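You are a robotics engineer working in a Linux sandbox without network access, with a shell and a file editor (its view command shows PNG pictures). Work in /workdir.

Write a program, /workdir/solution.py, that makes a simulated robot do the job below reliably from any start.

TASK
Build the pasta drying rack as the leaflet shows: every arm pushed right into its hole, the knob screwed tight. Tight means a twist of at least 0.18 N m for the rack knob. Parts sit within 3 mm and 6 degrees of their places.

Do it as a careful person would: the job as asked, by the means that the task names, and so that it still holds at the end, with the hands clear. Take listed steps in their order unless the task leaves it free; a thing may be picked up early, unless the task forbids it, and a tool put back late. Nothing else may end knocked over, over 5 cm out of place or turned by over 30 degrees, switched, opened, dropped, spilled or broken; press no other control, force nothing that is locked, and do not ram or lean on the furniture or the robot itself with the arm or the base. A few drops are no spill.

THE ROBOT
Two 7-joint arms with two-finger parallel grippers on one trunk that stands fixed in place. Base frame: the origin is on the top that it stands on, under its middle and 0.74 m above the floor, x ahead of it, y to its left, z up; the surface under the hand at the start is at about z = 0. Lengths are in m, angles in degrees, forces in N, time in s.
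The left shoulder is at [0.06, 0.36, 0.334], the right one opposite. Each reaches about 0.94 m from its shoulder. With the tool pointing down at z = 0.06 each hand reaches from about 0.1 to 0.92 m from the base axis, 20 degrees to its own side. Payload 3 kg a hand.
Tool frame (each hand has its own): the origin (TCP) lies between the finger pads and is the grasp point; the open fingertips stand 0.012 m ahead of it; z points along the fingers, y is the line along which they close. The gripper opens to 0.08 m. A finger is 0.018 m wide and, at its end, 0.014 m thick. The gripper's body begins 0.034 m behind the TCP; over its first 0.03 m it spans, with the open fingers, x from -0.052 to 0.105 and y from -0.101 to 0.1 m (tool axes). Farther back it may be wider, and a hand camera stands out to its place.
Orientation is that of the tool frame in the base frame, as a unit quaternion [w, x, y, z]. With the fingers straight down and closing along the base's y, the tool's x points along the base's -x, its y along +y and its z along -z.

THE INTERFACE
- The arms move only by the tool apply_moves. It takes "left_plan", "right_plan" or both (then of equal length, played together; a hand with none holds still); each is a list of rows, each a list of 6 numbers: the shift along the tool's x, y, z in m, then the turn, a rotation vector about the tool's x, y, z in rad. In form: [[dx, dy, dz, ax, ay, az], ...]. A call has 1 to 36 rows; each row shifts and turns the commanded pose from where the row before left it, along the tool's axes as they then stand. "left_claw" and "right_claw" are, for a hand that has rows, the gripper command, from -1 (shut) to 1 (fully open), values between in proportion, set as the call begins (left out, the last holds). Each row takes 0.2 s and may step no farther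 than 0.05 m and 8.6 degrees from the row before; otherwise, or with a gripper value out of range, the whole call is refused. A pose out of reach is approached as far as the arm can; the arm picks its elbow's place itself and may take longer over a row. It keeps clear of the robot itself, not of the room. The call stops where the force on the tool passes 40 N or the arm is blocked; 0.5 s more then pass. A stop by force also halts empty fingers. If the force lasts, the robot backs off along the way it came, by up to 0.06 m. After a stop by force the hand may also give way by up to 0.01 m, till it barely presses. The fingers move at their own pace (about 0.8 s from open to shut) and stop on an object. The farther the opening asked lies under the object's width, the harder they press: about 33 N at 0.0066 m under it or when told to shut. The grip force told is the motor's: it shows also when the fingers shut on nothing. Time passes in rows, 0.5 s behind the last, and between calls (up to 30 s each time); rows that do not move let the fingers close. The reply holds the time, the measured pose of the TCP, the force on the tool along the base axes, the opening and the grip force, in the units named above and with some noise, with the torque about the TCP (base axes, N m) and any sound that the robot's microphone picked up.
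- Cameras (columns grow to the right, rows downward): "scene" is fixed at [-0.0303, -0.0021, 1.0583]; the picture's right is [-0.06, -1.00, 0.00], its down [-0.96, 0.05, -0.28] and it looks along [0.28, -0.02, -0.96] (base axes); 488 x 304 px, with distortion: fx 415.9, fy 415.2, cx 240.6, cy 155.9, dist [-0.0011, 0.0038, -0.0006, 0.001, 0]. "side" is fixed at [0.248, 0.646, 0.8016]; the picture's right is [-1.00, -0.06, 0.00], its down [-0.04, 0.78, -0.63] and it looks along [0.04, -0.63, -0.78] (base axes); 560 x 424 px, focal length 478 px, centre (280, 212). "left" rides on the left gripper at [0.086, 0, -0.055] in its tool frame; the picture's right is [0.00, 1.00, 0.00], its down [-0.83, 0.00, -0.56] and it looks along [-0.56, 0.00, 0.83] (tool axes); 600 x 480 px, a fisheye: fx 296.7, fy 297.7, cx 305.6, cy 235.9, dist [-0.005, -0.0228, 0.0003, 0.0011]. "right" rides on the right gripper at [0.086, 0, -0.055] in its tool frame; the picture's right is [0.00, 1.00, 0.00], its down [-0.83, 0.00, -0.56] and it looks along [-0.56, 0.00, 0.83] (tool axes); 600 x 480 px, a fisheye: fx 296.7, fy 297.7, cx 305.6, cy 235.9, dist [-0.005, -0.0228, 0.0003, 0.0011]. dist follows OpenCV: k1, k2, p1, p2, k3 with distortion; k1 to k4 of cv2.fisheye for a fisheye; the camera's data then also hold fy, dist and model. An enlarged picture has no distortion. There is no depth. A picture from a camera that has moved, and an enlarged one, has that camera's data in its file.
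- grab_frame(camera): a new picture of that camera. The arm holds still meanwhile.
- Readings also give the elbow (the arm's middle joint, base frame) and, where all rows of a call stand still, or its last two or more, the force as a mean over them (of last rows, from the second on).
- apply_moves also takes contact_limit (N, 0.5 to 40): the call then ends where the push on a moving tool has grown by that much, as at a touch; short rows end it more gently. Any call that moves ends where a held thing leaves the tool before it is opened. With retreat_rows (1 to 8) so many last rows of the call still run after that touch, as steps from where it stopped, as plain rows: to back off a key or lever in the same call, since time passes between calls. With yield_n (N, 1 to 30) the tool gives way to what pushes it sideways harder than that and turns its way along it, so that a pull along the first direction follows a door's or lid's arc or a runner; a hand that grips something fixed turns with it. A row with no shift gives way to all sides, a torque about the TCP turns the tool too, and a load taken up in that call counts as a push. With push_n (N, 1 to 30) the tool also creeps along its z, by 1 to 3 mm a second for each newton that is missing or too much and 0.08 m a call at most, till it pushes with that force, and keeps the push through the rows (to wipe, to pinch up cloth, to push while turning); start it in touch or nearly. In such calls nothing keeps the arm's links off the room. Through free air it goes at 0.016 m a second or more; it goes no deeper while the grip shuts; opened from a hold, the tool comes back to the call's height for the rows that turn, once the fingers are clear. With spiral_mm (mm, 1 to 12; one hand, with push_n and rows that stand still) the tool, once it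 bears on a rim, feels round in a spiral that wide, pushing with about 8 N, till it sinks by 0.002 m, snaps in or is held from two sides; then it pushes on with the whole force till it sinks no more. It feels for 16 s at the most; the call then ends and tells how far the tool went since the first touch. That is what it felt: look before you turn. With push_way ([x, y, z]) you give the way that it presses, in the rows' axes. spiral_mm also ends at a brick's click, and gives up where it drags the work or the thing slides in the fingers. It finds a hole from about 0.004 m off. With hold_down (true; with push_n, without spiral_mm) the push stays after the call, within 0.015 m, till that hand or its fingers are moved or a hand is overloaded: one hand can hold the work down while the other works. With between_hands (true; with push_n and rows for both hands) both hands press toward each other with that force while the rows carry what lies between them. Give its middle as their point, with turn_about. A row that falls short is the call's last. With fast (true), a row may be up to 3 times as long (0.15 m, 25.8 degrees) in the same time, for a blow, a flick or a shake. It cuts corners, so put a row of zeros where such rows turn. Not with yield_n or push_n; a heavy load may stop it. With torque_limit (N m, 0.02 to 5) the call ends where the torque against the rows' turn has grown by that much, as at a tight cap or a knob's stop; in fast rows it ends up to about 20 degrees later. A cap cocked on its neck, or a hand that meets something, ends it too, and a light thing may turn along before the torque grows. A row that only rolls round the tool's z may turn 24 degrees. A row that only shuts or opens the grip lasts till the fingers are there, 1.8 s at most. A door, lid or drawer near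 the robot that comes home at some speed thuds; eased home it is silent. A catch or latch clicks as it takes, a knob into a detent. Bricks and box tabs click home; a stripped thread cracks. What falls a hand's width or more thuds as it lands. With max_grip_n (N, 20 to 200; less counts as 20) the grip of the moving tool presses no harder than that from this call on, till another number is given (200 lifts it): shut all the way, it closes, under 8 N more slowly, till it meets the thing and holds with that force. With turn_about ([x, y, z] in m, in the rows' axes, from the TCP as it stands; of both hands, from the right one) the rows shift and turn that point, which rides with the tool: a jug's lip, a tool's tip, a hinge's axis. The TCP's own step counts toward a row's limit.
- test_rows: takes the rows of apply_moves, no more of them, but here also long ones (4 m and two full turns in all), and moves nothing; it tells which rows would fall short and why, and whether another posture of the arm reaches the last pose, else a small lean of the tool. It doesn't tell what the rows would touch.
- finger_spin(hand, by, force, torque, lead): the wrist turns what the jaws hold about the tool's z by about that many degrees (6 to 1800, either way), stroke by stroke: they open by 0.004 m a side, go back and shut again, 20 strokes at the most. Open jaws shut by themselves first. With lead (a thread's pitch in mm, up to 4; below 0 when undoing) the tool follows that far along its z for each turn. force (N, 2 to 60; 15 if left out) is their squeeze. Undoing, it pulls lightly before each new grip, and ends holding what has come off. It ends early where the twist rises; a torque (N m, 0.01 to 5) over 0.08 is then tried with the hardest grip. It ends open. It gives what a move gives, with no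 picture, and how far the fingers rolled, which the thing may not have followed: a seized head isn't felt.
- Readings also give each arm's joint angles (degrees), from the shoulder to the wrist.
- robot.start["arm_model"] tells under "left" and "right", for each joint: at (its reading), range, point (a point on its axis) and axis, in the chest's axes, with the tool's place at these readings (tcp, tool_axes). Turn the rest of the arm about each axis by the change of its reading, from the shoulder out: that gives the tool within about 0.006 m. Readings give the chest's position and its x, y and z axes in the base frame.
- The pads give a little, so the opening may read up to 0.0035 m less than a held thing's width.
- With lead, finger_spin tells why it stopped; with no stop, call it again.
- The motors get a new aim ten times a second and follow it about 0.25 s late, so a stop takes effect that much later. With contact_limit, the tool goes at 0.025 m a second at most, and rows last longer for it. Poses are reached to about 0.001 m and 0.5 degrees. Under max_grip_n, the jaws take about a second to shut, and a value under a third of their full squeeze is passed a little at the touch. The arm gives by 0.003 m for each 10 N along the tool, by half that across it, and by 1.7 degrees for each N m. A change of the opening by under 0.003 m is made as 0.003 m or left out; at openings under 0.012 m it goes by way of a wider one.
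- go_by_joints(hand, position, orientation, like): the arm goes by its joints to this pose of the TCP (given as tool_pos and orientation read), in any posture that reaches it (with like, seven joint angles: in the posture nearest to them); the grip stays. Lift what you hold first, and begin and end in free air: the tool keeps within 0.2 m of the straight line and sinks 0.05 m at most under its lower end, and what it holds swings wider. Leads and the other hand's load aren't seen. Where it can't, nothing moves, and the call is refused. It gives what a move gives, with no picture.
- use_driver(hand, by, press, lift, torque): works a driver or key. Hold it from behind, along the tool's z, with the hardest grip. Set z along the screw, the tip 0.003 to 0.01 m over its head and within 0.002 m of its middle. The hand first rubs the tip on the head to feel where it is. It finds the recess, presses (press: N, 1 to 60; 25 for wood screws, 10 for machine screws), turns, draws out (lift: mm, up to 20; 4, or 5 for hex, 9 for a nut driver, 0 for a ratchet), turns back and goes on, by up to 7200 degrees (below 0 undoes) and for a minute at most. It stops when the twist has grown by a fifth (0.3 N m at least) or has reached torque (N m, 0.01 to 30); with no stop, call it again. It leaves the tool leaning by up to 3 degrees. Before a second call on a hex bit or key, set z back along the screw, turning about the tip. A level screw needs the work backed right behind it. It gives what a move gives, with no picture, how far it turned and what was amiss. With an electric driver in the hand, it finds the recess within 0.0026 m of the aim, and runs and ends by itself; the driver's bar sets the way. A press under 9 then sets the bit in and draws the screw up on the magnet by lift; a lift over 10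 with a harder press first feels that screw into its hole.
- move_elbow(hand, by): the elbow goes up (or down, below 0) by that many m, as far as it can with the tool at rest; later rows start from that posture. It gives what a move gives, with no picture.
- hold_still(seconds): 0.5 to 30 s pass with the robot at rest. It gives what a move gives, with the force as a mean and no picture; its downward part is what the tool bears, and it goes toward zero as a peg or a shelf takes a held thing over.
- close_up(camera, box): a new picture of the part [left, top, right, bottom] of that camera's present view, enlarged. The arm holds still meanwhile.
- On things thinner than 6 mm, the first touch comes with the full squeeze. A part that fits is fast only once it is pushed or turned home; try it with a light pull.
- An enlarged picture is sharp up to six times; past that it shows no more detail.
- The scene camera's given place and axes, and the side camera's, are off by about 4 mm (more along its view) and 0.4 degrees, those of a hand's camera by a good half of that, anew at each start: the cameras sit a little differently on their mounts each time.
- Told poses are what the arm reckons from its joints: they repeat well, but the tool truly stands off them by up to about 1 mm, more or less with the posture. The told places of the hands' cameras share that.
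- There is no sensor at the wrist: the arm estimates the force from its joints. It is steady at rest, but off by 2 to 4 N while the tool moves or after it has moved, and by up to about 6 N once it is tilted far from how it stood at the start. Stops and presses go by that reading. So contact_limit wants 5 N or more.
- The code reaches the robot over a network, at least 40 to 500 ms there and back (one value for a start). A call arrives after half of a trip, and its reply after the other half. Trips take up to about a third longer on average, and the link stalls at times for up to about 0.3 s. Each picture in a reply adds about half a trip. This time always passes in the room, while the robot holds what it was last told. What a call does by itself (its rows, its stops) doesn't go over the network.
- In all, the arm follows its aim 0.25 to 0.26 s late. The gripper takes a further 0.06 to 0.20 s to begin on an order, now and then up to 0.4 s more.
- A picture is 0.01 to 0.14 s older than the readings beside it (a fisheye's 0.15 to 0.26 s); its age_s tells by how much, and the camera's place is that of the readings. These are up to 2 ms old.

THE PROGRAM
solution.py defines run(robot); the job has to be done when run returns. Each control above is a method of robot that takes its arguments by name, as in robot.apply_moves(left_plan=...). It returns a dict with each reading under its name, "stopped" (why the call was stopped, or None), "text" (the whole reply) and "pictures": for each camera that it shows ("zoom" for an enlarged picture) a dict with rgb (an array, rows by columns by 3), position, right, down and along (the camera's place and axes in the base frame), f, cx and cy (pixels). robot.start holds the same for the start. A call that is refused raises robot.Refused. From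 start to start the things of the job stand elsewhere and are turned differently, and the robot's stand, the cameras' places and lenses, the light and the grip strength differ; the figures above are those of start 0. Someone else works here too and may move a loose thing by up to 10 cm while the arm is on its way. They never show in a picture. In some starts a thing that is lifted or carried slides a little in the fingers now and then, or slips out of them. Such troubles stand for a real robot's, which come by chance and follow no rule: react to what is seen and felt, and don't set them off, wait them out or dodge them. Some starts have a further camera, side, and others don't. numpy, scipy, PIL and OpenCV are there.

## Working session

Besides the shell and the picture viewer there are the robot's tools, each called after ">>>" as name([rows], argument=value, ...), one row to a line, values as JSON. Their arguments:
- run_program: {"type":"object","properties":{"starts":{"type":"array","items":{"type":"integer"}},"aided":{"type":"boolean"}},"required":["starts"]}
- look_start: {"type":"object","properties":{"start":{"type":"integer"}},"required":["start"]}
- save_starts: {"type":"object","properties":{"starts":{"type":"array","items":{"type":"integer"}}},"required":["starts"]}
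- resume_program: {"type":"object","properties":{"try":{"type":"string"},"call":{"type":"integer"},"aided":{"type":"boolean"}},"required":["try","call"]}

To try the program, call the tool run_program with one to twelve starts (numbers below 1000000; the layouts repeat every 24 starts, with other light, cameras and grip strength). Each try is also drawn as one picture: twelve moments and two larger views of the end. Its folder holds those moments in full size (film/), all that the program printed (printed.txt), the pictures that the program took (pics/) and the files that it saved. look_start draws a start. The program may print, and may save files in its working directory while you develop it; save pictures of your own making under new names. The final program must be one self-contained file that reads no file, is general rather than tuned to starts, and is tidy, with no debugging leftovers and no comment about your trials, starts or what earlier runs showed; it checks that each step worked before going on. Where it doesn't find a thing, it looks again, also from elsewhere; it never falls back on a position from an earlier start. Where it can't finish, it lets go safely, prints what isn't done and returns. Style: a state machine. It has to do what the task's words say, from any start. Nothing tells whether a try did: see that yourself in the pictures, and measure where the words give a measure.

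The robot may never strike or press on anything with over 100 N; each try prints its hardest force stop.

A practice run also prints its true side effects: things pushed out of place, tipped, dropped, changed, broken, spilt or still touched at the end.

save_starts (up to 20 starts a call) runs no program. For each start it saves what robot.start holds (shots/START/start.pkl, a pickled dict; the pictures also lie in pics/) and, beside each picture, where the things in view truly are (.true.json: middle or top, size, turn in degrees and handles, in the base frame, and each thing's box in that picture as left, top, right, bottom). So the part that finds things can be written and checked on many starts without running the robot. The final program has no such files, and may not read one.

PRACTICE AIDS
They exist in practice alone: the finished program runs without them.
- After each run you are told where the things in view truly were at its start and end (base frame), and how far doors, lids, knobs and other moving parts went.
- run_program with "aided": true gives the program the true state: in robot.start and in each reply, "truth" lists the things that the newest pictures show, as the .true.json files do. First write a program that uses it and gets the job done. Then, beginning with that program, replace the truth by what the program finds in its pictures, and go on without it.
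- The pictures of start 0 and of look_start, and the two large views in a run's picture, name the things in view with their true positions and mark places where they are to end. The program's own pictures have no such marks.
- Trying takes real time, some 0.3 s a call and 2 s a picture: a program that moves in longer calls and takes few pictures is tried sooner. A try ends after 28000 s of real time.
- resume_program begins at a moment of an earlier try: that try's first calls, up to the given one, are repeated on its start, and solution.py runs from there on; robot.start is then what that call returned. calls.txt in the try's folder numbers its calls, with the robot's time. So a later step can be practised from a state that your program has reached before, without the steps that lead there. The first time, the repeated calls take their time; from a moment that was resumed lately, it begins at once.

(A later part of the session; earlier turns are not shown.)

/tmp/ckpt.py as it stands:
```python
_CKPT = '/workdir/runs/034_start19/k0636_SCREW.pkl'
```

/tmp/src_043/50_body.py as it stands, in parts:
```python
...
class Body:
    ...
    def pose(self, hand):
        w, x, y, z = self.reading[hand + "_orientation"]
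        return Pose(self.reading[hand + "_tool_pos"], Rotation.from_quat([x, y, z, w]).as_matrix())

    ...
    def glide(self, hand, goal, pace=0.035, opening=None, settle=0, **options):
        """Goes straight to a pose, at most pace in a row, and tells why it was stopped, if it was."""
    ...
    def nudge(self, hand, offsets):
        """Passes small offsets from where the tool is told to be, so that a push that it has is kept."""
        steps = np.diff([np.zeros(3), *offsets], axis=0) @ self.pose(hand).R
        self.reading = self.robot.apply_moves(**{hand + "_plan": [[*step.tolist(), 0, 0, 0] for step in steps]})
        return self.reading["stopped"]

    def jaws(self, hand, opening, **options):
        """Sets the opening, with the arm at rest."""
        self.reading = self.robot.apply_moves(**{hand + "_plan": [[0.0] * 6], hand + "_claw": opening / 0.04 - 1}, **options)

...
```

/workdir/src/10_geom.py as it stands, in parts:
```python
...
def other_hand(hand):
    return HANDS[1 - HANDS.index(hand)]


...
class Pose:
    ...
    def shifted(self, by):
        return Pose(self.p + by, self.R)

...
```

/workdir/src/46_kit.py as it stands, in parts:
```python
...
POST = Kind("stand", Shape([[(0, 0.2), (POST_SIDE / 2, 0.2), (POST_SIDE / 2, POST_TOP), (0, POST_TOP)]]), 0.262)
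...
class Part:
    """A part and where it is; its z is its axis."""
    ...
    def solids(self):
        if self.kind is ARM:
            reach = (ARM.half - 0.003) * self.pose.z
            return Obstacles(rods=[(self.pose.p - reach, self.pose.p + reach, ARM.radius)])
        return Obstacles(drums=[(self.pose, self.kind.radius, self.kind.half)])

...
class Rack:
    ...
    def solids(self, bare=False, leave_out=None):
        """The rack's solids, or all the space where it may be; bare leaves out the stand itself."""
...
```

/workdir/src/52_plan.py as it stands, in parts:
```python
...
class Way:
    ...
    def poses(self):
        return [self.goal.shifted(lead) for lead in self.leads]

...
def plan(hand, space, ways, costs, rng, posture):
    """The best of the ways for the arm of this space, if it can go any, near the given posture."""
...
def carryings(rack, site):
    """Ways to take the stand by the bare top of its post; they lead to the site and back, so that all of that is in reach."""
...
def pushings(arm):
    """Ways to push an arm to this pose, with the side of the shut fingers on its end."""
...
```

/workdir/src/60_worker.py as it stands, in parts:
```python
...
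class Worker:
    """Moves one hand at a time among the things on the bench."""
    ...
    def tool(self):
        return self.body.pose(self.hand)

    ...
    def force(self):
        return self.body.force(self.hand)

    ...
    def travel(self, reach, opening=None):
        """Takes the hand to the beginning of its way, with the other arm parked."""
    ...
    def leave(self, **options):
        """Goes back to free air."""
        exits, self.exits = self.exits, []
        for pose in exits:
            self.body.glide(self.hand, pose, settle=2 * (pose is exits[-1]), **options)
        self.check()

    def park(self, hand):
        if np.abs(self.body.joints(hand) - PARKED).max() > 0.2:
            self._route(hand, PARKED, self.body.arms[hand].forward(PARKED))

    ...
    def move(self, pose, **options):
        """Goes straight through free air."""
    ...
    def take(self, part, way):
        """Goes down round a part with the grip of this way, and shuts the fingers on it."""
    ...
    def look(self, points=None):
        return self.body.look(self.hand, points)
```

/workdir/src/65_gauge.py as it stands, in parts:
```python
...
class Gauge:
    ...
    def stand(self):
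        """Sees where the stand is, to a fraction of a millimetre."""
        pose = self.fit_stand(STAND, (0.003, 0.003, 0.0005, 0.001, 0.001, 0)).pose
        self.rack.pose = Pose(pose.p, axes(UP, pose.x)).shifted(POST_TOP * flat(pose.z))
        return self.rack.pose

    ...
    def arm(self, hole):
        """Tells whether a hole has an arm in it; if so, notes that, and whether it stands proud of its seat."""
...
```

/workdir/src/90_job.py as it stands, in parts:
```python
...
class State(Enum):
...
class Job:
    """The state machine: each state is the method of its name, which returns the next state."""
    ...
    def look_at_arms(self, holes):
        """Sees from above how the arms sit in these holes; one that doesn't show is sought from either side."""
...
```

```bash
cd /workdir && grep "CHOOSE -> PICK\|INSERT ->" runs/045_start86/log.txt | head -6 | cut -c1-150; ls runs/045_start86/k01*CHOOSE*; cat > dev/t_firm.py <<'P'
def _prepare(j):
    def firm(self):
        w, rack, g, body = self.worker, self.bench.rack, self.gauge, self.body
        hole = sorted(rack.filled)[0]
        def tell(tag):
            r = body.reading = body.robot.grab_frame(camera='side' if 'side' in body.lens else w.hand) if False else body.reading
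            body.look('scene'); T = _truth[0]
            for t in T:
                if t['centre'][2] > 0.1: print(tag, t['name'], t['centre'], t['tilt'], t['foot_top_z'])
        self.look_at_arms([hole]); tell('before')
        home = rack.arm(hole)
        pusher = 'left' if home.z[1] > 0 else 'right'; holder = other_hand(pusher)
        ways = [x for x in carryings(rack, rack.pose) if x.goal.z @ home.z > 0.2] or carryings(rack, rack.pose)
        reach = w.plan(holder, ways, self.bench.solids(bare=True)); print('holder', holder, reach and reach.score)
        w.travel(reach, POST.opening); w.take(Part(POST, g.stand()), reach.way)
        out = w.exits; w.exits = []; w.held = None
        w.park = lambda hand: None; oa = w.other_arm; w.other_arm = lambda hand, parked: oa(hand, False)
        reach = w.plan(pusher, pushings(home), self.bench.solids(leave_out=hole)); print('pusher', pusher, reach and reach.score)
        w.travel(reach, 0.0); w.move(reach.way.poses()[-1], settle=2)
        f0, h0, p0 = w.force, body.force(holder), body.pose(holder).p
        w.move(reach.way.goal.shifted(0.003 * home.z), pace=0.003, settle=2)
        for k in range(26):
            body.nudge(pusher, [-0.001 * home.z] * 3)
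            F = (w.force - f0) @ home.z
            print(k, 'tool', round((reach.way.goal.p - w.tool.p) @ home.z * 1000, 1), 'F', round(F, 1), 'holder', round((p0 - body.pose(holder).p) @ home.z * 1000, 1), round((h0 - body.force(holder)) @ home.z, 1), [l for l in body.reading['text'].split('\n') if 'heard' in l], body.reading['stopped'])
            if F > 31 or body.reading['stopped']: break
        body.robot.hold_still(seconds=1); tell('pushing')
        body.glide(pusher, reach.way.poses()[-1], pace=0.002); w.move(reach.way.poses()[0]); tell('after')
        del w.park; Worker.park(w, pusher); del w.other_arm
        w.hand = holder; body.jaws(holder, 0.03); w.exits = out; w.leave()
        self.look_at_arms([hole]); tell('end')
        return State.END
    Job.choose = firm
P
echo
```

```text
  365  141.9 c90 CHOOSE -> PICK green hub [124.9, -76.3, 12.5] left THREAD None score 0.69 q[59.0, 14.0, 15.0, 142.0, 27.0, 34.0, -130.0]
  451  183.5 c116 CHOOSE -> PICK arm [390.6, -59.0, 22.4] left INSERT (0, 2) score 0.71 q[46.0, 20.0, 6.0, 131.0, -4.0, 29.0, -125.0]
  550  234.2 c148 INSERT -> CHOOSE 
  553  234.2 c148 CHOOSE -> PICK arm [390.4, -19.6, 22.1] left INSERT (0, 3) score 0.86 q[20.0, 19.0, 27.0, 136.0, -18.0, 28.0, 62.0]
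  642  275.6 c176 INSERT -> CHOOSE 
  645  275.6 c176 CHOOSE -> PICK arm [399.9, -426.3, 22.1] right SET_DOWN None score -0.03 q[-38.0, 13.0, 28.0, 142.0, -12.0, 47.0, 2.0]
runs/045_start86/k0116_CHOOSE.pkl
runs/045_start86/k0148_CHOOSE.pkl
runs/045_start86/k0176_CHOOSE.pkl
runs/045_start86/k0197_CHOOSE.pkl
```

```bash
cd /workdir && ls && ls runs | tail -15 && cat dev/t_firm.py && cat dev/resume.sh && cat dev/build.sh && wc -l src/*
```

```text
__pycache__
dev
pics
py
runs
shots
solution.py
src
start0
043_start75
044_start14
044_start19
045_start57
045_start58
045_start59
045_start60
045_start61
045_start64
045_start65
045_start66
045_start67
045_start68
045_start69
045_start86
def _prepare(j):
    def firm(self):
        w, rack, g, body = self.worker, self.bench.rack, self.gauge, self.body
        hole = sorted(rack.filled)[0]
        def tell(tag):
            r = body.reading = body.robot.grab_frame(camera='side' if 'side' in body.lens else w.hand) if False else body.reading
            body.look('scene'); T = _truth[0]
            for t in T:
                if t['centre'][2] > 0.1: print(tag, t['name'], t['centre'], t['tilt'], t['foot_top_z'])
        self.look_at_arms([hole]); tell('before')
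        home = rack.arm(hole)
        pusher = 'left' if home.z[1] > 0 else 'right'; holder = other_hand(pusher)
        ways = [x for x in carryings(rack, rack.pose) if x.goal.z @ home.z > 0.2] or carryings(rack, rack.pose)
        reach = w.plan(holder, ways, self.bench.solids(bare=True)); print('holder', holder, reach and reach.score)
        w.travel(reach, POST.opening); w.take(Part(POST, g.stand()), reach.way)
        out = w.exits; w.exits = []; w.held = None
        w.park = lambda hand: None; oa = w.other_arm; w.other_arm = lambda hand, parked: oa(hand, False)
        reach = w.plan(pusher, pushings(home), self.bench.solids(leave_out=hole)); print('pusher', pusher, reach and reach.score)
        w.travel(reach, 0.0); w.move(reach.way.poses()[-1], settle=2)
        f0, h0, p0 = w.force, body.force(holder), body.pose(holder).p
        w.move(reach.way.goal.shifted(0.003 * home.z), pace=0.003, settle=2)
        for k in range(26):
            body.nudge(pusher, [-0.001 * home.z] * 3)
            F = (w.force - f0) @ home.z
            print(k, 'tool', round((reach.way.goal.p - w.tool.p) @ home.z * 1000, 1), 'F', round(F, 1), 'holder', round((p0 - body.pose(holder).p) @ home.z * 1000, 1), round((h0 - body.force(holder)) @ home.z, 1), [l for l in body.reading['text'].split('\n') if 'heard' in l], body.reading['stopped'])
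            if F > 31 or body.reading['stopped']: break
        body.robot.hold_still(seconds=1); tell('pushing')
        body.glide(pusher, reach.way.poses()[-1], pace=0.002); w.move(reach.way.poses()[0]); tell('after')
        del w.park; Worker.park(w, pusher); del w.other_arm
        w.hand = holder; body.jaws(holder, 0.03); w.exits = out; w.leave()
        self.look_at_arms([hole]); tell('end')
        return State.END
    Job.choose = firm
#!/bin/bash
# resume.sh <run dir> <checkpoint prefix> [extra files]
cd /workdir; f=$(ls /workdir/runs/$1/$2*.pkl | tail -1); shift; shift
echo "_CKPT = '$f'" > /tmp/ckpt.py; dev/build.sh dev/hook.py /tmp/ckpt.py "$@"; echo $f
#!/bin/bash
# build.sh [extra files]: joins src/ (and the extra files) into solution.py
cd /workdir
python3 - "$@" <<'P'
import glob,sys
files=sorted(glob.glob('src/*.py'))+sys.argv[1:]
parts=[open(f).read().strip('\n') for f in files]
out=parts[0]+'\n\n'+parts[1]+'\n\n\n'+'\n\n\n'.join(parts[2:])+'\n'
open('solution.py','w').write(out)
P
python3 -m py_compile solution.py
    11 src/00_head.py
    16 src/05_const.py
   103 src/10_geom.py
   127 src/20_arm.py
   134 src/30_space.py
   109 src/40_camera.py
   124 src/42_shape.py
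   132 src/44_fit.py
   125 src/46_kit.py
   179 src/48_find.py
   112 src/50_body.py
   231 src/52_plan.py
    64 src/54_bench.py
   212 src/60_worker.py
   134 src/65_gauge.py
   175 src/70_choose.py
   366 src/90_job.py
  2354 total
```

```bash
cd /workdir && ls runs/045_start86/*.pkl | head -60; dev/resume.sh 045_start86 k0148 dev/t_firm.py; cat dev/hook.py
```

```text
runs/045_start86/k0006_FIND_STAND.pkl
runs/045_start86/k0010_CALIBRATE.pkl
runs/045_start86/k0010_CHOOSE.pkl
runs/045_start86/k0044_CHOOSE.pkl
runs/045_start86/k0044_SEARCH.pkl
runs/045_start86/k0072_CHOOSE.pkl
runs/045_start86/k0072_MOVE_STAND.pkl
runs/045_start86/k0090_CHOOSE.pkl
runs/045_start86/k0090_PICK.pkl
runs/045_start86/k0100_THREAD.pkl
runs/045_start86/k0116_CHOOSE.pkl
runs/045_start86/k0116_PICK.pkl
runs/045_start86/k0129_INSERT.pkl
runs/045_start86/k0148_CHOOSE.pkl
runs/045_start86/k0148_PICK.pkl
runs/045_start86/k0157_INSERT.pkl
runs/045_start86/k0176_CHOOSE.pkl
runs/045_start86/k0176_PICK.pkl
runs/045_start86/k0189_SET_DOWN.pkl
runs/045_start86/k0197_CHOOSE.pkl
runs/045_start86/k0197_PICK.pkl
runs/045_start86/k0208_INSERT.pkl
runs/045_start86/k0226_CHOOSE.pkl
runs/045_start86/k0226_PICK.pkl
runs/045_start86/k0241_INSERT.pkl
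runs/045_start86/k0262_CHOOSE.pkl
runs/045_start86/k0262_PICK.pkl
runs/045_start86/k0272_THREAD.pkl
runs/045_start86/k0283_CHOOSE.pkl
runs/045_start86/k0283_PICK.pkl
runs/045_start86/k0292_THREAD.pkl
runs/045_start86/k0305_CHOOSE.pkl
runs/045_start86/k0305_PICK.pkl
runs/045_start86/k0314_INSERT.pkl
runs/045_start86/k0334_CHOOSE.pkl
runs/045_start86/k0334_PICK.pkl
runs/045_start86/k0344_INSERT.pkl
runs/045_start86/k0363_CHOOSE.pkl
runs/045_start86/k0363_PICK.pkl
runs/045_start86/k0371_INSERT.pkl
runs/045_start86/k0389_CHOOSE.pkl
runs/045_start86/k0389_PICK.pkl
runs/045_start86/k0399_INSERT.pkl
runs/045_start86/k0420_CHOOSE.pkl
runs/045_start86/k0420_PICK.pkl
runs/045_start86/k0432_THREAD.pkl
runs/045_start86/k0444_CHOOSE.pkl
runs/045_start86/k0444_PICK.pkl
runs/045_start86/k0452_THREAD.pkl
runs/045_start86/k0469_CHOOSE.pkl
runs/045_start86/k0469_PICK.pkl
runs/045_start86/k0481_INSERT.pkl
runs/045_start86/k0504_CHOOSE.pkl
runs/045_start86/k0504_PICK.pkl
runs/045_start86/k0515_INSERT.pkl
runs/045_start86/k0538_CHOOSE.pkl
runs/045_start86/k0538_PICK.pkl
runs/045_start86/k0548_INSERT.pkl
runs/045_start86/k0567_CHOOSE.pkl
runs/045_start86/k0567_PICK.pkl
/workdir/runs/045_start86/k0148_PICK.pkl
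import time as _time, json as _json, os as _os
_log = open('log.txt', 'w'); _mlog = open('moves.txt', 'w'); _t0 = _time.time(); _n = [0]; _job = [None]; _truth = [[]]
def _say(*a):
    print(f"{_time.time()-_t0:5.0f} {_job[0].body.reading['time']:6.1f} c{_n[0]}", *a, file=_log, flush=True)
def _mm(v): return np.round(np.asarray(v) * 1000, 1).tolist()
class _Spy:
    def __init__(self, robot): self.r = robot; self.start = robot.start; self.Refused = robot.Refused
    def __getattr__(self, name):
        f = getattr(self.r, name)
        def call(**k):
            try: out = f(**k)
            except self.Refused as e:
                _say('REFUSED', name, str(e)[:300]); raise
            _n[0] += 1
            if out.get('truth'): _truth[0] = out['truth']
            if 'left_tool_pos' in out:
                h = k.get('hand') or ('left' if 'left_plan' in k else 'right' if 'right_plan' in k else _job[0].worker.hand if _job[0].worker else 'left')
                rows = k.get(h + '_plan', [])
                print(_n[0], f"{out['time']:.1f}", name[:5], h[0], len(rows), _mm(out[h + '_tool_pos']), np.round(out[h + '_orientation'], 4).tolist(), 'F', out[h + '_force'], 'M', out[h + '_moment'], 'w', out[h + '_width'], 'q', out[h + '_joint angles'], (out.get('stopped') or '')[:300], file=_mlog, flush=True)
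            if out.get('stopped'): _say('STOP', name, out['stopped'][:110].split('; the comm')[0])
            if name == 'finger_spin': _say('SPIN', k, [l for l in out['text'].split('\n') if not l.startswith(('left_', 'right_', 'chest', 'time'))], [x for x in out if not x.startswith(('left_', 'right_', 'chest', 'time'))], out[k['hand'] + '_tool_pos'], out[k['hand'] + '_moment'])
            for line in out.get('text', '').split('\n'):
                if 'sound' in line.lower() or 'heard' in line.lower(): _say('SOUND', line[:200])
            return out
        return call
def _draw(fit, tag):
    ims = []
    for p in fit.pictures:
        im = (255 * (p.rgb / 255.0) ** 0.7).astype(np.uint8).copy()
        t = Trace(p, fit.shape, fit.pose, np.eye(3), fit.others)
        if len(t.points):
            miss, clear = p.edges.nearest(t.pixels, t.normals, 2)
            for (u, v), a, c in zip(t.pixels, miss, clear):
                cv2.circle(im, (int(u * 16), int(v * 16)), 20, (0, 255, 255) if c > 0.4 and abs(a) < 1.5 else (255, 0, 255), -1, cv2.LINE_AA, 4)
        ims.append(cv2.resize(im, (600, 600)))
    cv2.imwrite(f'f{_n[0]:04d}_{tag}.jpg', np.hstack(ims)[..., ::-1])
_refine = Fit.refine
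def _logged(self):
    import sys
    out = _refine(self); f = sys._getframe(1)
    if f.f_code.co_name == 'search': f = f.f_back
    if f.f_code.co_name in ('fit', 'fit_stand', '<listcomp>'): f = f.f_back
    who = f.f_code.co_name
    if who != 'find_parts':
        o = self.offset(); tr = ''
        if _truth[0]:
            t = min(_truth[0], key=lambda t: np.linalg.norm((np.array(t['centre']) - (self.pose.p if self.shape.top < 0.2 else self.pose.p + 0.141 * UP))))
            tr = f"true {t['name'][-9:]} {_mm(self.pose.p - t['centre'])} yaw {t['yaw']} tilt {t['tilt']}"
        _say(f'  fit {who} q{self.quality:.2f} s{self.seen:.2f} p{_mm(self.pose.p)} d{_mm(o[:3])} {np.degrees(o[3:]).round(1).tolist()} yaw{np.degrees(bearing(self.pose.x)):.1f}', tr)
        _draw(self, who)
    return out
Fit.refine = _logged
def _wrap(cls, name, fmt):
    f = getattr(cls, name)
    def g(self, *a, **k):
        try: out = f(self, *a, **k)
        except Setback as e:
            if cls is Job: _say('SETBACK', name, e)
            raise
        fmt(self, a, out); return out
    setattr(cls, name, g)
def _parts(j): return ' '.join(f"{p.kind.name[:3]}({p.pose.p[0]:.3f},{p.pose.p[1]:.3f},{p.pose.p[2]*1e3:.0f},q{p.quality:.2f})" for p in j.bench.parts)
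def _state(name):
    def fmt(j, a, out):
        extra = ''
        if name == 'choose' and out is State.PICK:
            e = j.errand; extra = f"{e.part.kind.name} {_mm(e.part.pose.p)} {e.reach.hand} {e.then.name} {e.hole} score {e.score:.2f} q{np.degrees(e.reach.posture).round().tolist()}"
        if name == 'search': extra = _parts(j)
        if name == 'survey': r = j.bench.room; extra = f'{r.front:.3f} {r.right:.3f} {r.left:.3f} {r.leaflet((0,0,-.153)).round(3)}'
        if name == 'calibrate': extra = str({h: (_mm(j.body.correction[h].p), np.degrees(rotvec(j.body.correction[h].R)).round(2).tolist()) for h in HANDS}) + f' yaw {np.degrees(bearing(j.bench.rack.pose.x)):.1f}'
        _say(name.upper(), '->', out.name, extra)
        j.state = out; _dump(j, f'k{_n[0]:04d}_{out.name}.pkl')
    return fmt
for _s in State:
    if _s is not State.END: _wrap(Job, _s.name.lower(), _state(_s.name.lower()))
_wrap(Worker, 'feel', lambda w, a, out: _say('  feel left', round(out * 1000, 1), 'F', w.body.force(w.hand).tolist(), 'off', _mm((a[0].inverse() * w.tool).p)))
_wrap(Worker, 'grope', lambda w, a, out: _say('  grope', out, _mm(w.tool.p), w.body.force(w.hand).tolist()))
_wrap(Job, 'enter', lambda j, a, out: _say('  enter', out, 'F', j.worker.force.tolist()))
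_wrap(Gauge, 'arm', lambda g, a, out: _say('  arm', a[0], out, 'PROUD' if a[0] in g.rack.proud else ''))
_wrap(Worker, 'press', lambda w, a, out: _say('  pressed', w.force.tolist(), round((w.tool.p - a[0].p) @ a[1] * 1000, 1)))
_wrap(Worker, 'take', lambda w, a, out: _say('  shut', w.body.opening(w.hand)))
_wrap(Worker, 'travel', lambda w, a, out: _say('  at', w.hand, f'{a[0].score:.2f}', _mm(w.tool.p), 'dq', np.degrees(np.abs(w.body.joints(w.hand) - a[0].posture).max()).round()))
import pickle as _pickle, gzip as _gzip
def _dump(j, path):
    names = {id(v): k for k, v in globals().items() if isinstance(v, (Kind, Shape)) or (isinstance(v, type) and v.__module__ == Job.__module__)}
    class P(_pickle.Pickler):
        def persistent_id(self, o):
            if isinstance(o, State): return ('state', o.name)
            if isinstance(o, _Spy): return ('robot', '')
            if isinstance(o, BaseException) or o is j.body.reading: return ('none', '')
            if isinstance(o, np.ndarray) and o.dtype == np.uint8 and o.ndim == 3: return ('none', '')
            if id(o) in names: return ('global', names[id(o)])
    with _gzip.open(path, 'wb', 1) as f: P(f).dump(j)
def _load(path, robot):
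    class U(_pickle.Unpickler):
        def persistent_load(self, t): return State[t[1]] if t[0] == 'state' else robot if t[0] == 'robot' else None if t[0] == 'none' else globals()[t[1]]
    j = U(_gzip.open(path, 'rb')).load(); j.body.reading = robot.start
    return j
def run(robot):
    if globals().get('_CKPT'):
        j = _job[0] = _load(_CKPT, _Spy(robot)); _n[0] = int(_os.path.basename(_CKPT)[1:5]); j.body.reading = j.body.robot.hold_still(seconds=0.5)
    else:
        j = _job[0] = Job(_Spy(robot))
    _pre = globals().get('_prepare')
    if _pre: _pre(j)
    j.run()
    if j.bench: cv2.imwrite('bare.png', j.bench.bare.astype(np.uint8) * 255)
```

```bash
cd /workdir && cat src/00_head.py src/05_const.py src/50_body.py src/52_plan.py src/54_bench.py
```

```text
"""Builds the pasta drying rack."""

from collections import Counter
from contextlib import suppress
from enum import Enum, auto
from functools import cached_property
from itertools import chain, product

import cv2
import numpy as np
from scipy.spatial.transform import Rotation
# Sizes of the kit's parts, in m.
BASE_RADIUS, BASE_HEIGHT, SEAT_HEIGHT = 0.0849, 0.021, 0.15
POST_SIDE, POST_BEVEL, POST_TOP, STUD_TOP, STUD_PITCH = 0.01, 0.0004, 0.2692, 0.281, 0.00125
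HUB_RADIUS, HUB_HEIGHT, HUB_SQUARE, HOLE_RIM, HOLE_DEPTH = 0.029, 0.026, 0.0106, 0.0069, 0.018
SPACER_RADIUS, SPACER_HEIGHT, SPACER_BORE = 0.015, 0.022, 0.0075
DOWEL_RADIUS, DOWEL_LENGTH, DROOP = 0.006, 0.15, np.radians(2)
KNOB_RADIUS, KNOB_HEIGHT = 0.017, 0.034
LEAFLET_SIZE, LEAFLET_LEAN = np.array([0, 0.423, 0.306]), np.radians(61)

SAFE_HEIGHT = 0.36  # of the tool, over all that stands on the table
LEAST_GAP = 0.004  # between the robot and what it passes
UPRIGHT = 0.6  # the greatest tilt, in rad, of a part that still stands on its foot
TOPPLE = 0.4  # the greatest angle, in rad, through which a part may be left to settle when it is put down
MOST_PLAY = 0.003  # by which an arm may stand out of its seat
KNOB_TORQUE = 0.27  # N m: tight with a margin
PATIENCE = 8  # setbacks at one step before the job is given up
# ---------------------------------------------------------------- the robot


class Setback(Exception):
    """A step did not work; the state machine looks again, near the clue if there is one, and retries."""

    def __init__(self, why, clue=None):
        super().__init__(why)
        self.clue = clue


class Mishap(Setback):
    """A setback in which a part may have fallen or the rack may have been knocked."""


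class StandLost(Mishap):
    """The stand has to be found anew."""


class Body:
    """The robot's controls in terms of poses."""

    def __init__(self, robot):
        self.robot, self.reading = robot, robot.start
        chest = Pose(robot.start["chest position"], np.array(robot.start["chest axes"]).T)
        self.arms = {hand: ArmModel(robot.start["arm_model"][hand], chest) for hand in HANDS}
        self.lens = {name: Picture(data) for name, data in robot.start["pictures"].items()}
        self.mount = {hand: self.pose(hand).inverse() * self.lens[hand].told for hand in HANDS}
        self.correction = {name: Pose() for name in self.lens}

    def pose(self, hand):
        w, x, y, z = self.reading[hand + "_orientation"]
        return Pose(self.reading[hand + "_tool_pos"], Rotation.from_quat([x, y, z, w]).as_matrix())

    def joints(self, hand):
        return np.radians(self.reading[hand + "_joint angles"])

    def opening(self, hand):
        return self.reading[hand + "_width"]

    def force(self, hand):
        return np.array(self.reading[hand + "_force"])

    def swing(self, hand, q, pose):
        """Goes by the joints to a pose, in the posture nearest to q."""
        x, y, z, w = Rotation.from_matrix(pose.R).as_quat()
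        self.reading = self.robot.go_by_joints(hand=hand, position=pose.p.tolist(), like=np.degrees(q).tolist(),
                                               orientation=[float(v) for v in (w, x, y, z)])
        return self.reading["stopped"]

    def glide(self, hand, goal, pace=0.035, opening=None, settle=0, **options):
        """Goes straight to a pose, at most pace in a row, and tells why it was stopped, if it was."""
        here = self.pose(hand)
        distance, angle = here.gap(goal)
        count = int(max(distance / pace, angle / 0.13)) + 1
        poses = [here.toward(goal, k / count) for k in range(count + 1)]
        steps = [a.inverse() * b for a, b in zip(poses, poses[1:])]
        rows = [[*step.p.tolist(), *rotvec(step.R).tolist()] for step in steps] + [[0.0] * 6] * settle
        if opening is not None:
            options[hand + "_claw"] = opening / 0.04 - 1
        for first in range(0, len(rows), 36):
            self.reading = self.robot.apply_moves(**{hand + "_plan": rows[first:first + 36]}, **options)
            if self.reading["stopped"]:
                break
        return self.reading["stopped"]

    def nudge(self, hand, offsets):
        """Passes small offsets from where the tool is told to be, so that a push that it has is kept."""
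        steps = np.diff([np.zeros(3), *offsets], axis=0) @ self.pose(hand).R
        self.reading = self.robot.apply_moves(**{hand + "_plan": [[*step.tolist(), 0, 0, 0] for step in steps]})
        return self.reading["stopped"]

    def jaws(self, hand, opening, **options):
        """Sets the opening, with the arm at rest."""
        self.reading = self.robot.apply_moves(**{hand + "_plan": [[0.0] * 6], hand + "_claw": opening / 0.04 - 1}, **options)

    def spin(self, hand, degrees):
        """Screws on what is between the fingers, and tells why it stopped early, if it did."""
        self.reading = self.robot.finger_spin(hand=hand, by=degrees, force=20, torque=KNOB_TORQUE, lead=1000 * STUD_PITCH)
        return self.reading["stopped"]

    def camera(self, name, tool=None):
        """A camera's frame; for a hand's camera, with the tool as it stands or at the given pose."""
        told = (tool or self.pose(name)) * self.mount[name] if name in HANDS else self.lens[name].told
        return told * self.correction[name]

    def look(self, name, points=None):
        """A picture from a camera, enlarged round the points if any are given."""
        lens = self.lens[name]
        if points is None and name in HANDS:
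            return Picture(self.robot.grab_frame(camera=name)["pictures"][name], self.correction[name], self.solids(name))
        low, high = np.zeros(2), lens.size
        if points is not None:
            pixels = lens.project(points, self.camera(name))
            half = np.clip(np.ptp(pixels, axis=0).max() / 2, 50, lens.size.min() / 2)
            middle = np.clip((pixels.min(0) + pixels.max(0)) / 2, half, lens.size - half)
            low, high = middle - half, middle + half
        reply = self.robot.close_up(camera=name, box=[int(v) for v in (*low, *high)])
        return Picture(reply["pictures"]["zoom"], self.correction[name], self.solids(name))

    def solids(self, camera=None):
        """The robot's own parts, as they may block the view of this camera."""
        balls, boxes = [], []
        for hand in HANDS:
            tool, arm = self.pose(hand), self.arms[hand]
            centres, radii = arm.spheres(self.joints(hand), finger_spheres(self.opening(hand)))
            keep = np.ones(len(radii), bool)
            if hand == camera:
                keep[len(arm.link):len(arm.link) + len(arm.hand)] = False
                boxes.append((tool * Pose((0, 0, -0.07)), np.array([0.0235, 0.102, 0.0335])))
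            balls += [(c, c, r) for c, r in zip(centres[0, keep], radii[keep])]
        return Obstacles(rods=balls, boxes=boxes)
# ---------------------------------------------------------------- planning approaches


class Way:
    """An approach at a fixed orientation: the tool passes the leads (offsets from the goal) and ends at the goal.

    Fine holds the spheres of the fingers and their load, which may pass closer to things than the hand's body.
    """

    def __init__(self, goal, leads, fine, cost=0.0, grip=None):
        self.goal, self.leads, self.fine, self.cost, self.grip = goal, leads, fine, cost, grip

    def poses(self):
        return [self.goal.shifted(lead) for lead in self.leads]

    def points(self):
        """Places of the tool from the goal outward."""
        corners = [np.zeros(3)] + self.leads[::-1]
        steps = [np.linspace(a, b, 4)[1:] for a, b in zip(corners, corners[1:])]
        return self.goal.p + np.vstack([corners[0]] + steps)


class Reach:
    """A way that a hand can go, with its posture at the way's beginning; the score tells how easily."""

    def __init__(self, hand, way, posture, score):
        self.hand, self.way, self.posture, self.score = hand, way, posture, score


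def best(reaches):
    return max(filter(None, reaches), key=lambda reach: reach.score, default=None)


def ease(gap):
    """The worth of a gap to the obstacles: 1 when it is ample, and below 0 when it is a last resort."""
    return np.interp(gap, (LEAST_GAP, 0.008, 0.03), (-0.6, 0.27, 1))


def plan(hand, space, ways, costs, rng, posture):
    """The best of the ways for the arm of this space, if it can go any, near the given posture."""
    R, points, cost = np.array([way.goal.R for way in ways]), np.array([way.points() for way in ways]), np.array(costs)

    def gap(solids, spheres):
        centres = points[:, :, None] + np.einsum("nij,nkj->nki", R, spheres[..., :3])[:, None]
        return (solids.distance(centres) - spheres[:, None, :, 3]).min((1, 2))

    arm = space.arm
    body, fine = np.array([arm.hand] * len(ways)), np.array([way.fine for way in ways])
    gaps = np.min([gap(space.obstacles, body), 5 * gap(space.obstacles, fine) + 0.01,
                   guarded(gap(space.other + arm.foot, np.hstack([body, fine])))], axis=0)
    hope = ease(gaps) - cost
    order = [k for k in np.argsort(-hope, kind="stable") if gaps[k] > LEAST_GAP]
    found = None
    for first in range(0, len(order), 16):
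        batch = np.repeat(order[first:first + 16], 12 if len(order) > 4 else 40)
        seeds = arm.seeds(points[batch, 0], rng)
        for _ in range(3):
            if found and found.score > hope[order[first]] - 0.15:
                return found
            paths, reached = arm.follow(R[batch], points[batch], seeds)
            if not reached.any():
                break
            batch, paths = batch[reached], paths[reached]
            clear = np.minimum(gaps[batch], space.clearance(paths[:, ::3].reshape(-1, 7)).reshape(len(batch), -1).min(1))
            score = ease(clear) - cost[batch] - arm.strain(paths).max(1) - 0.03 * np.linalg.norm(paths[:, -1] - posture, axis=1)
            k = np.argmax(np.where(clear > LEAST_GAP, score, -np.inf))
            if clear[k] > LEAST_GAP:
                found = best([found, Reach(hand, ways[batch[k]], paths[k, -1], score[k])])
            parents = np.repeat(np.argsort(-score)[:8], 8)
            batch, seeds = batch[parents], paths[parents, 0] + rng.normal(size=(len(parents), 7)) * 0.3
    return found


def load_spheres(kind, grip):
    """Spheres round the fingers, a little open, and round the part that they hold."""
    return np.vstack([finger_spheres(kind.opening), Part(kind, grip).spheres()])


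def end_grip(kind, spin, lean):
    """Where a round part sits in the tool when it is taken from its top, the tool leaning from its axis."""
    return pointing_down(kind.grip_height * UP, spin, lean).inverse()


def side_grip(shift, lean):
    """Where an arm sits in the tool, its z toward the camera, when it is taken that far along it from its middle."""
    return Pose(-shift * np.array([1, 0, 0]) + 0.004 * UP, axes(heading(0), -UP)).turned((0, lean, 0), 0.004 * UP)


def grasp(part, grip, cost=0.0):
    """The way to take a part with this grip."""
    goal = part.pose * grip.inverse()
    return Way(goal, [-0.075 * goal.z], finger_spheres(part.kind.opening), cost, grip)


def round_grasps(part, leans, shortfalls=(0,)):
    """Ways to take a round part from its top; a leaning tool may stop short and take it with the fingertips."""
    return [grasp(part, end_grip(part.kind, spin, lean).shifted(short * UP), 0.7 * abs(lean) + 40 * short)
            for lean in leans for short in shortfalls if not short or lean < -0.5 for spin in np.arange(24) * np.pi / 12]


def fallen_grasps(part):
    """Ways to take a part that is on its side or its head, by its flanks or its ends; best so that it can be stood up."""
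    kind, ways = part.kind, []
    for facing, lean in product(bearing(part.pose.z) + np.arange(24) * np.pi / 12, np.radians([30, 20, 0, -20, -35, -50, -60])):
        tool, pose = pointing_down(part.pose.p, facing, lean), part.pose
        if abs(wrap(between(tool.y, pose.z), np.pi / 2)) > 0.3:
            continue
        tool = tool.squared(tool.y, pose.z)
        if kind is SPACER and tool.z @ pose.z > 0:
            pose = pose.turned(np.pi * pose.x)
        tool = tool.shifted(np.interp(tool.z @ pose.z, (-0.3, 0, 0.3), (kind.grip_height, 0, -0.004)) * pose.z)
        quarters, miss = best_rest(Part(kind, tool.inverse() * pose))
        for short in (0, 0.004, 0.008):
            grip = tool.shifted(-short * tool.z).inverse() * pose
            ways.append(grasp(Part(kind, pose), grip, 2 * quarters + 2 * miss + 0.3 * abs(lean) + 40 * short))
    return ways


def arm_grasps(part, grips):
    """Ways to take a lying arm, from either end, with each (grip, cost); off the ground, with the fingertips."""
    shallower = 0.0035 * (part.pose.p[2] < 0.019) * UP
    return [grasp(Part(ARM, Pose(part.pose.p, axes(end * part.pose.z, UP))), grip.shifted(shallower), cost)
            for end in (-1, 1) for grip, cost in grips]


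def arm_grips(shifts, leans):
    """Grips with their costs; the camera can't see the tip of an arm that leans below 0, so that costs more."""
    return [(side_grip(shift, np.radians(lean)), 8 * abs(shift) + max(0.012 * lean, -0.02 * lean))
            for shift in shifts for lean in leans]


ARM_GRIPS = arm_grips((0, -0.018, 0.018), (0, -20, 20))
AWKWARD_ARM_GRIPS = arm_grips((0, -0.03, 0.03, -0.055, 0.055), (0, 20, -20, -35, -50))


def carryings(rack, site):
    """Ways to take the stand by the bare top of its post; they lead to the site and back, so that all of that is in reach."""
    height = max(POST.grip_height, rack.stack_top(rack.height) + 0.0135)
    ways = [grasp(Part(POST, rack.pose), pointing_down(height * UP, spin, lean).inverse(), abs(lean))
            for spin, lean in product(np.arange(4) * np.pi / 2, np.radians([0, -20, 20, -35]))]
    for way in ways:
        way.leads += [np.zeros(3), site.p - rack.pose.p]
    return ways


def best_rest(held):
    """The fewest quarter turns off its foot at which a held part can be put down, and by what angle it then misses that."""
    tilts = [Part(held.kind, pointing_down(np.zeros(3), 0, lean) * held.pose).tilt for lean in np.radians(np.arange(-50, 31, 10))]
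    quarters = 1 if held.kind is ARM else max(0, np.ceil((min(tilts) - TOPPLE) / (np.pi / 2)))
    return quarters, np.abs(np.array(tilts) - quarters * np.pi / 2).min()


def settings(held, spot):
    """Ways to put the held part down on a spot: on its foot if its grip allows, and an arm on its side."""
    wanted, ways = best_rest(held)[0] * np.pi / 2, []
    spheres = load_spheres(held.kind, held.pose)
    for lean in np.radians(np.arange(-60, 31, 5)):
        tool = pointing_down(spot, 0, lean)
        miss = abs(Part(held.kind, tool * held.pose).tilt - wanted)
        if miss < TOPPLE:
            lowest = (tool(spheres[:, :3])[:, 2] - spheres[:, 3]).min()
            tool = tool.shifted((0.005 - lowest) * UP - flat(tool.R @ held.pose.p))
            goals = [tool.turned(spin * UP, spot) for spin in np.arange(12) * np.pi / 6]
            ways += [Way(goal, [-0.075 * goal.z], finger_spheres(held.kind.opening), 3 * miss) for goal in goals]
    return ways


def sight(goal, target, seen_at):
    """The lead from which the target is seen at this place in the tool frame."""
    return target - goal(seen_at)


def insertions(rack, hole, grips):
    """Ways to bring an arm in front of its hole; they begin above and aside, where the hub is in view."""
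    seat, ways = rack.arm(hole), []
    for grip, cost in grips:
        goal = seat * grip.inverse()
        before = (HOLE_DEPTH + 0.004) * seat.z
        for side in (-1, 1):
            leads = [sight(goal, rack.seat(hole[0]).p, (-0.108, side * 0.06, 0.134)), before + 0.04 * UP, before]
            ways.append(Way(goal, leads, load_spheres(ARM, grip), cost, grip))
    return ways


def pushings(arm):
    """Ways to push an arm to this pose, with the side of the shut fingers on its end."""
    ways = []
    for lean in np.radians([0, 20, 40]):
        for side in (0, np.pi):
            goal = pointing_down(arm(ARM.half * UP), bearing(-arm.z) + side, lean * np.cos(side))
            goal = goal * Pose((0.009 * np.cos(side), 0, -0.005 - 0.007 * lean))
            before = (HOLE_DEPTH + 0.002) * arm.z
            ways.append(Way(goal, [before - 0.06 * goal.z, before], finger_spheres(0), lean / 2))
    return ways


def threadings(rack, grip):
    """Ways to lower the next part of the stack onto the post, as far as the hand can go with it."""
    kind, seat, ways = STACK[rack.height], rack.seat(rack.height), []
    for spin in np.arange(0, 2 * np.pi, np.pi / (2 if kind in HUBS else 12)):
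        goal = seat.turned(spin * UP) * grip.inverse()
        goal = goal.shifted(max(0, STUD_TOP - 0.03 - goal.p[2]) * UP)
        above = (STUD_TOP + 0.005 + kind.half - (goal * grip).p[2]) * UP
        view = sight(goal, rack.pose(POST_TOP * UP), 0.09 * UP)
        ways.append(Way(goal, [view, above], finger_spheres(kind.opening), 0.0, grip))
    return ways


def overlooks(spot, solids, rng):
    """Ways to hold the camera well above a spot, looking down at it past the solids."""
    ways, round_about = [], spot + np.vstack([ring(0.05, 0, 6)[0], ring(0.12, 0, 12)[0]])
    for facing in np.arange(8) * np.pi / 4:
        for back in (-0.12, 0.0, 0.12):
            goal = pointing_down(spot + 0.37 * UP + (0.05 - back) * heading(facing), facing, 2.3 * back - 0.5)
            hidden = solids.blocks(round_about, goal((0.086, 0, -0.055))).mean()
            ways.append(Way(goal, [], finger_spheres(0.08), 2 * abs(back) + 2 * hidden + rng.uniform(0, 0.2)))
    return ways


def stand_views(rack, facings, shifts=np.zeros((1, 3))):
    """Ways to hold the hand over the post or so far off it, its camera turned to one of the facings, best the first."""
    return [Way(pointing_down(rack.pose.p + SAFE_HEIGHT * UP + shift, facing), [], finger_spheres(0.08),
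                abs(wrap(facing - facings[0])) / 2 + 5 * np.linalg.norm(shift)) for facing in facings for shift in shifts]


def arm_views(rack, holes, aside):
    """Ways to look down on the arms of these holes, best from outside them or so far aside from there."""
    middle = np.mean([rack.arm(hole).p for hole in holes], axis=0)
    inward = bearing(rack.pose.p - middle) + aside
    return [Way(pointing_down(flat(middle) + SAFE_HEIGHT * UP, inward + turn), [], finger_spheres(0.08), abs(turn) / 2)
            for turn in np.radians([0, -30, 30, -60, 60, -90, 90])]
# ---------------------------------------------------------------- what is on the table


class Bench:
    """What is known of the table: the room, the rack, the loose parts, and where the ground is bare."""

    PITCH = 0.004

    def __init__(self, room):
        self.room, self.rack, self.parts = room, Rack(None), []
        self.grid = level_grid((0.08, room.right), (room.front, room.left), self.PITCH, 0.004)
        self.bare = np.zeros(self.grid.shape[:2], bool)

    def solids(self, rack=None, leave_out=None, bare=False):
        """Everything in the way, but for one loose part or one place on the rack."""
        return self.room.solids + (rack or self.rack).solids(bare, leave_out) + self.clutter(leave_out)

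    def clutter(self, leave_out=None):
        return sum((part.solids() for part in self.parts if part is not leave_out), Obstacles())

    def loose(self, kind):
        """The loose parts of a kind, the nearest to the rack first."""
        parts = [part for part in self.parts if part.kind is kind]
        return sorted(parts, key=lambda part: np.linalg.norm(part.pose.p - self.rack.pose.p))

    def missing(self):
        """The kinds of part of which fewer are known than the rack still needs."""
        return [kind for kind, count in Counter(self.rack.needs()).items() if len(self.loose(kind)) < count]

    def note(self, part):
        """Takes a found part in, unless a better one is known at its place."""
        rivals = [other for other in self.parts if part.overlaps(other)]
        if all(other.quality < part.quality for other in rivals):
            self.parts = [other for other in self.parts if other not in rivals] + [part]

    def doubt(self, spot):
        """Lets any new find take the place of the parts round a spot, as they may have been knocked."""
        for part in self.parts:
            if np.linalg.norm(flat(part.pose.p - spot)) < 0.12:
                part.quality = 0.0

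    def note_ground(self, picture):
        """Marks where the picture shows an even colour, and so neither a thing nor the edge of a mat."""
        seen = picture.shows(self.grid.reshape(-1, 3)).reshape(self.bare.shape)
        seen = cv2.erode(seen.astype(np.uint8), np.ones((5, 5))) > 0
        tone = warmth(sample(smooth(picture.rgb.astype(np.float32), 2), picture.project(self.grid)))
        even = cv2.morphologyEx(tone, cv2.MORPH_GRADIENT, np.ones((3, 3))) < 0.2
        self.bare[seen] = even[seen]

    def free_spots(self, radius, vacated=Obstacles()):
        """Places with bare ground this far round them; the ground under a thing that will be moved counts as bare."""
        free = self.bare | (vacated.distance(self.grid) < 0.012)
        _, marks, sizes, _ = cv2.connectedComponentsWithStats((~free).astype(np.uint8))
        specks = sizes[marks, cv2.CC_STAT_AREA] < 60
        free = (free | specks) & self.room.holds(self.grid)
        for part in self.parts:
            free &= part.solids().distance(self.grid * (1, 1, 0) + part.pose.p[2] * UP) > 0.005
        room = cv2.distanceTransform(np.pad(free, 1).astype(np.uint8), cv2.DIST_L2, 5)[1:-1, 1:-1] * self.PITCH
        return self.grid[::4, ::4][room[::4, ::4] > radius] * (1, 1, 0)

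    def lookouts(self):
        """Places over which to look, so that all the table is seen."""
        spots = level_grid((0.1, self.room.right + 0.15), (self.room.front - 0.1, self.room.left), 0.19, 0.02)
        return list(spots.reshape(-1, 3))
```

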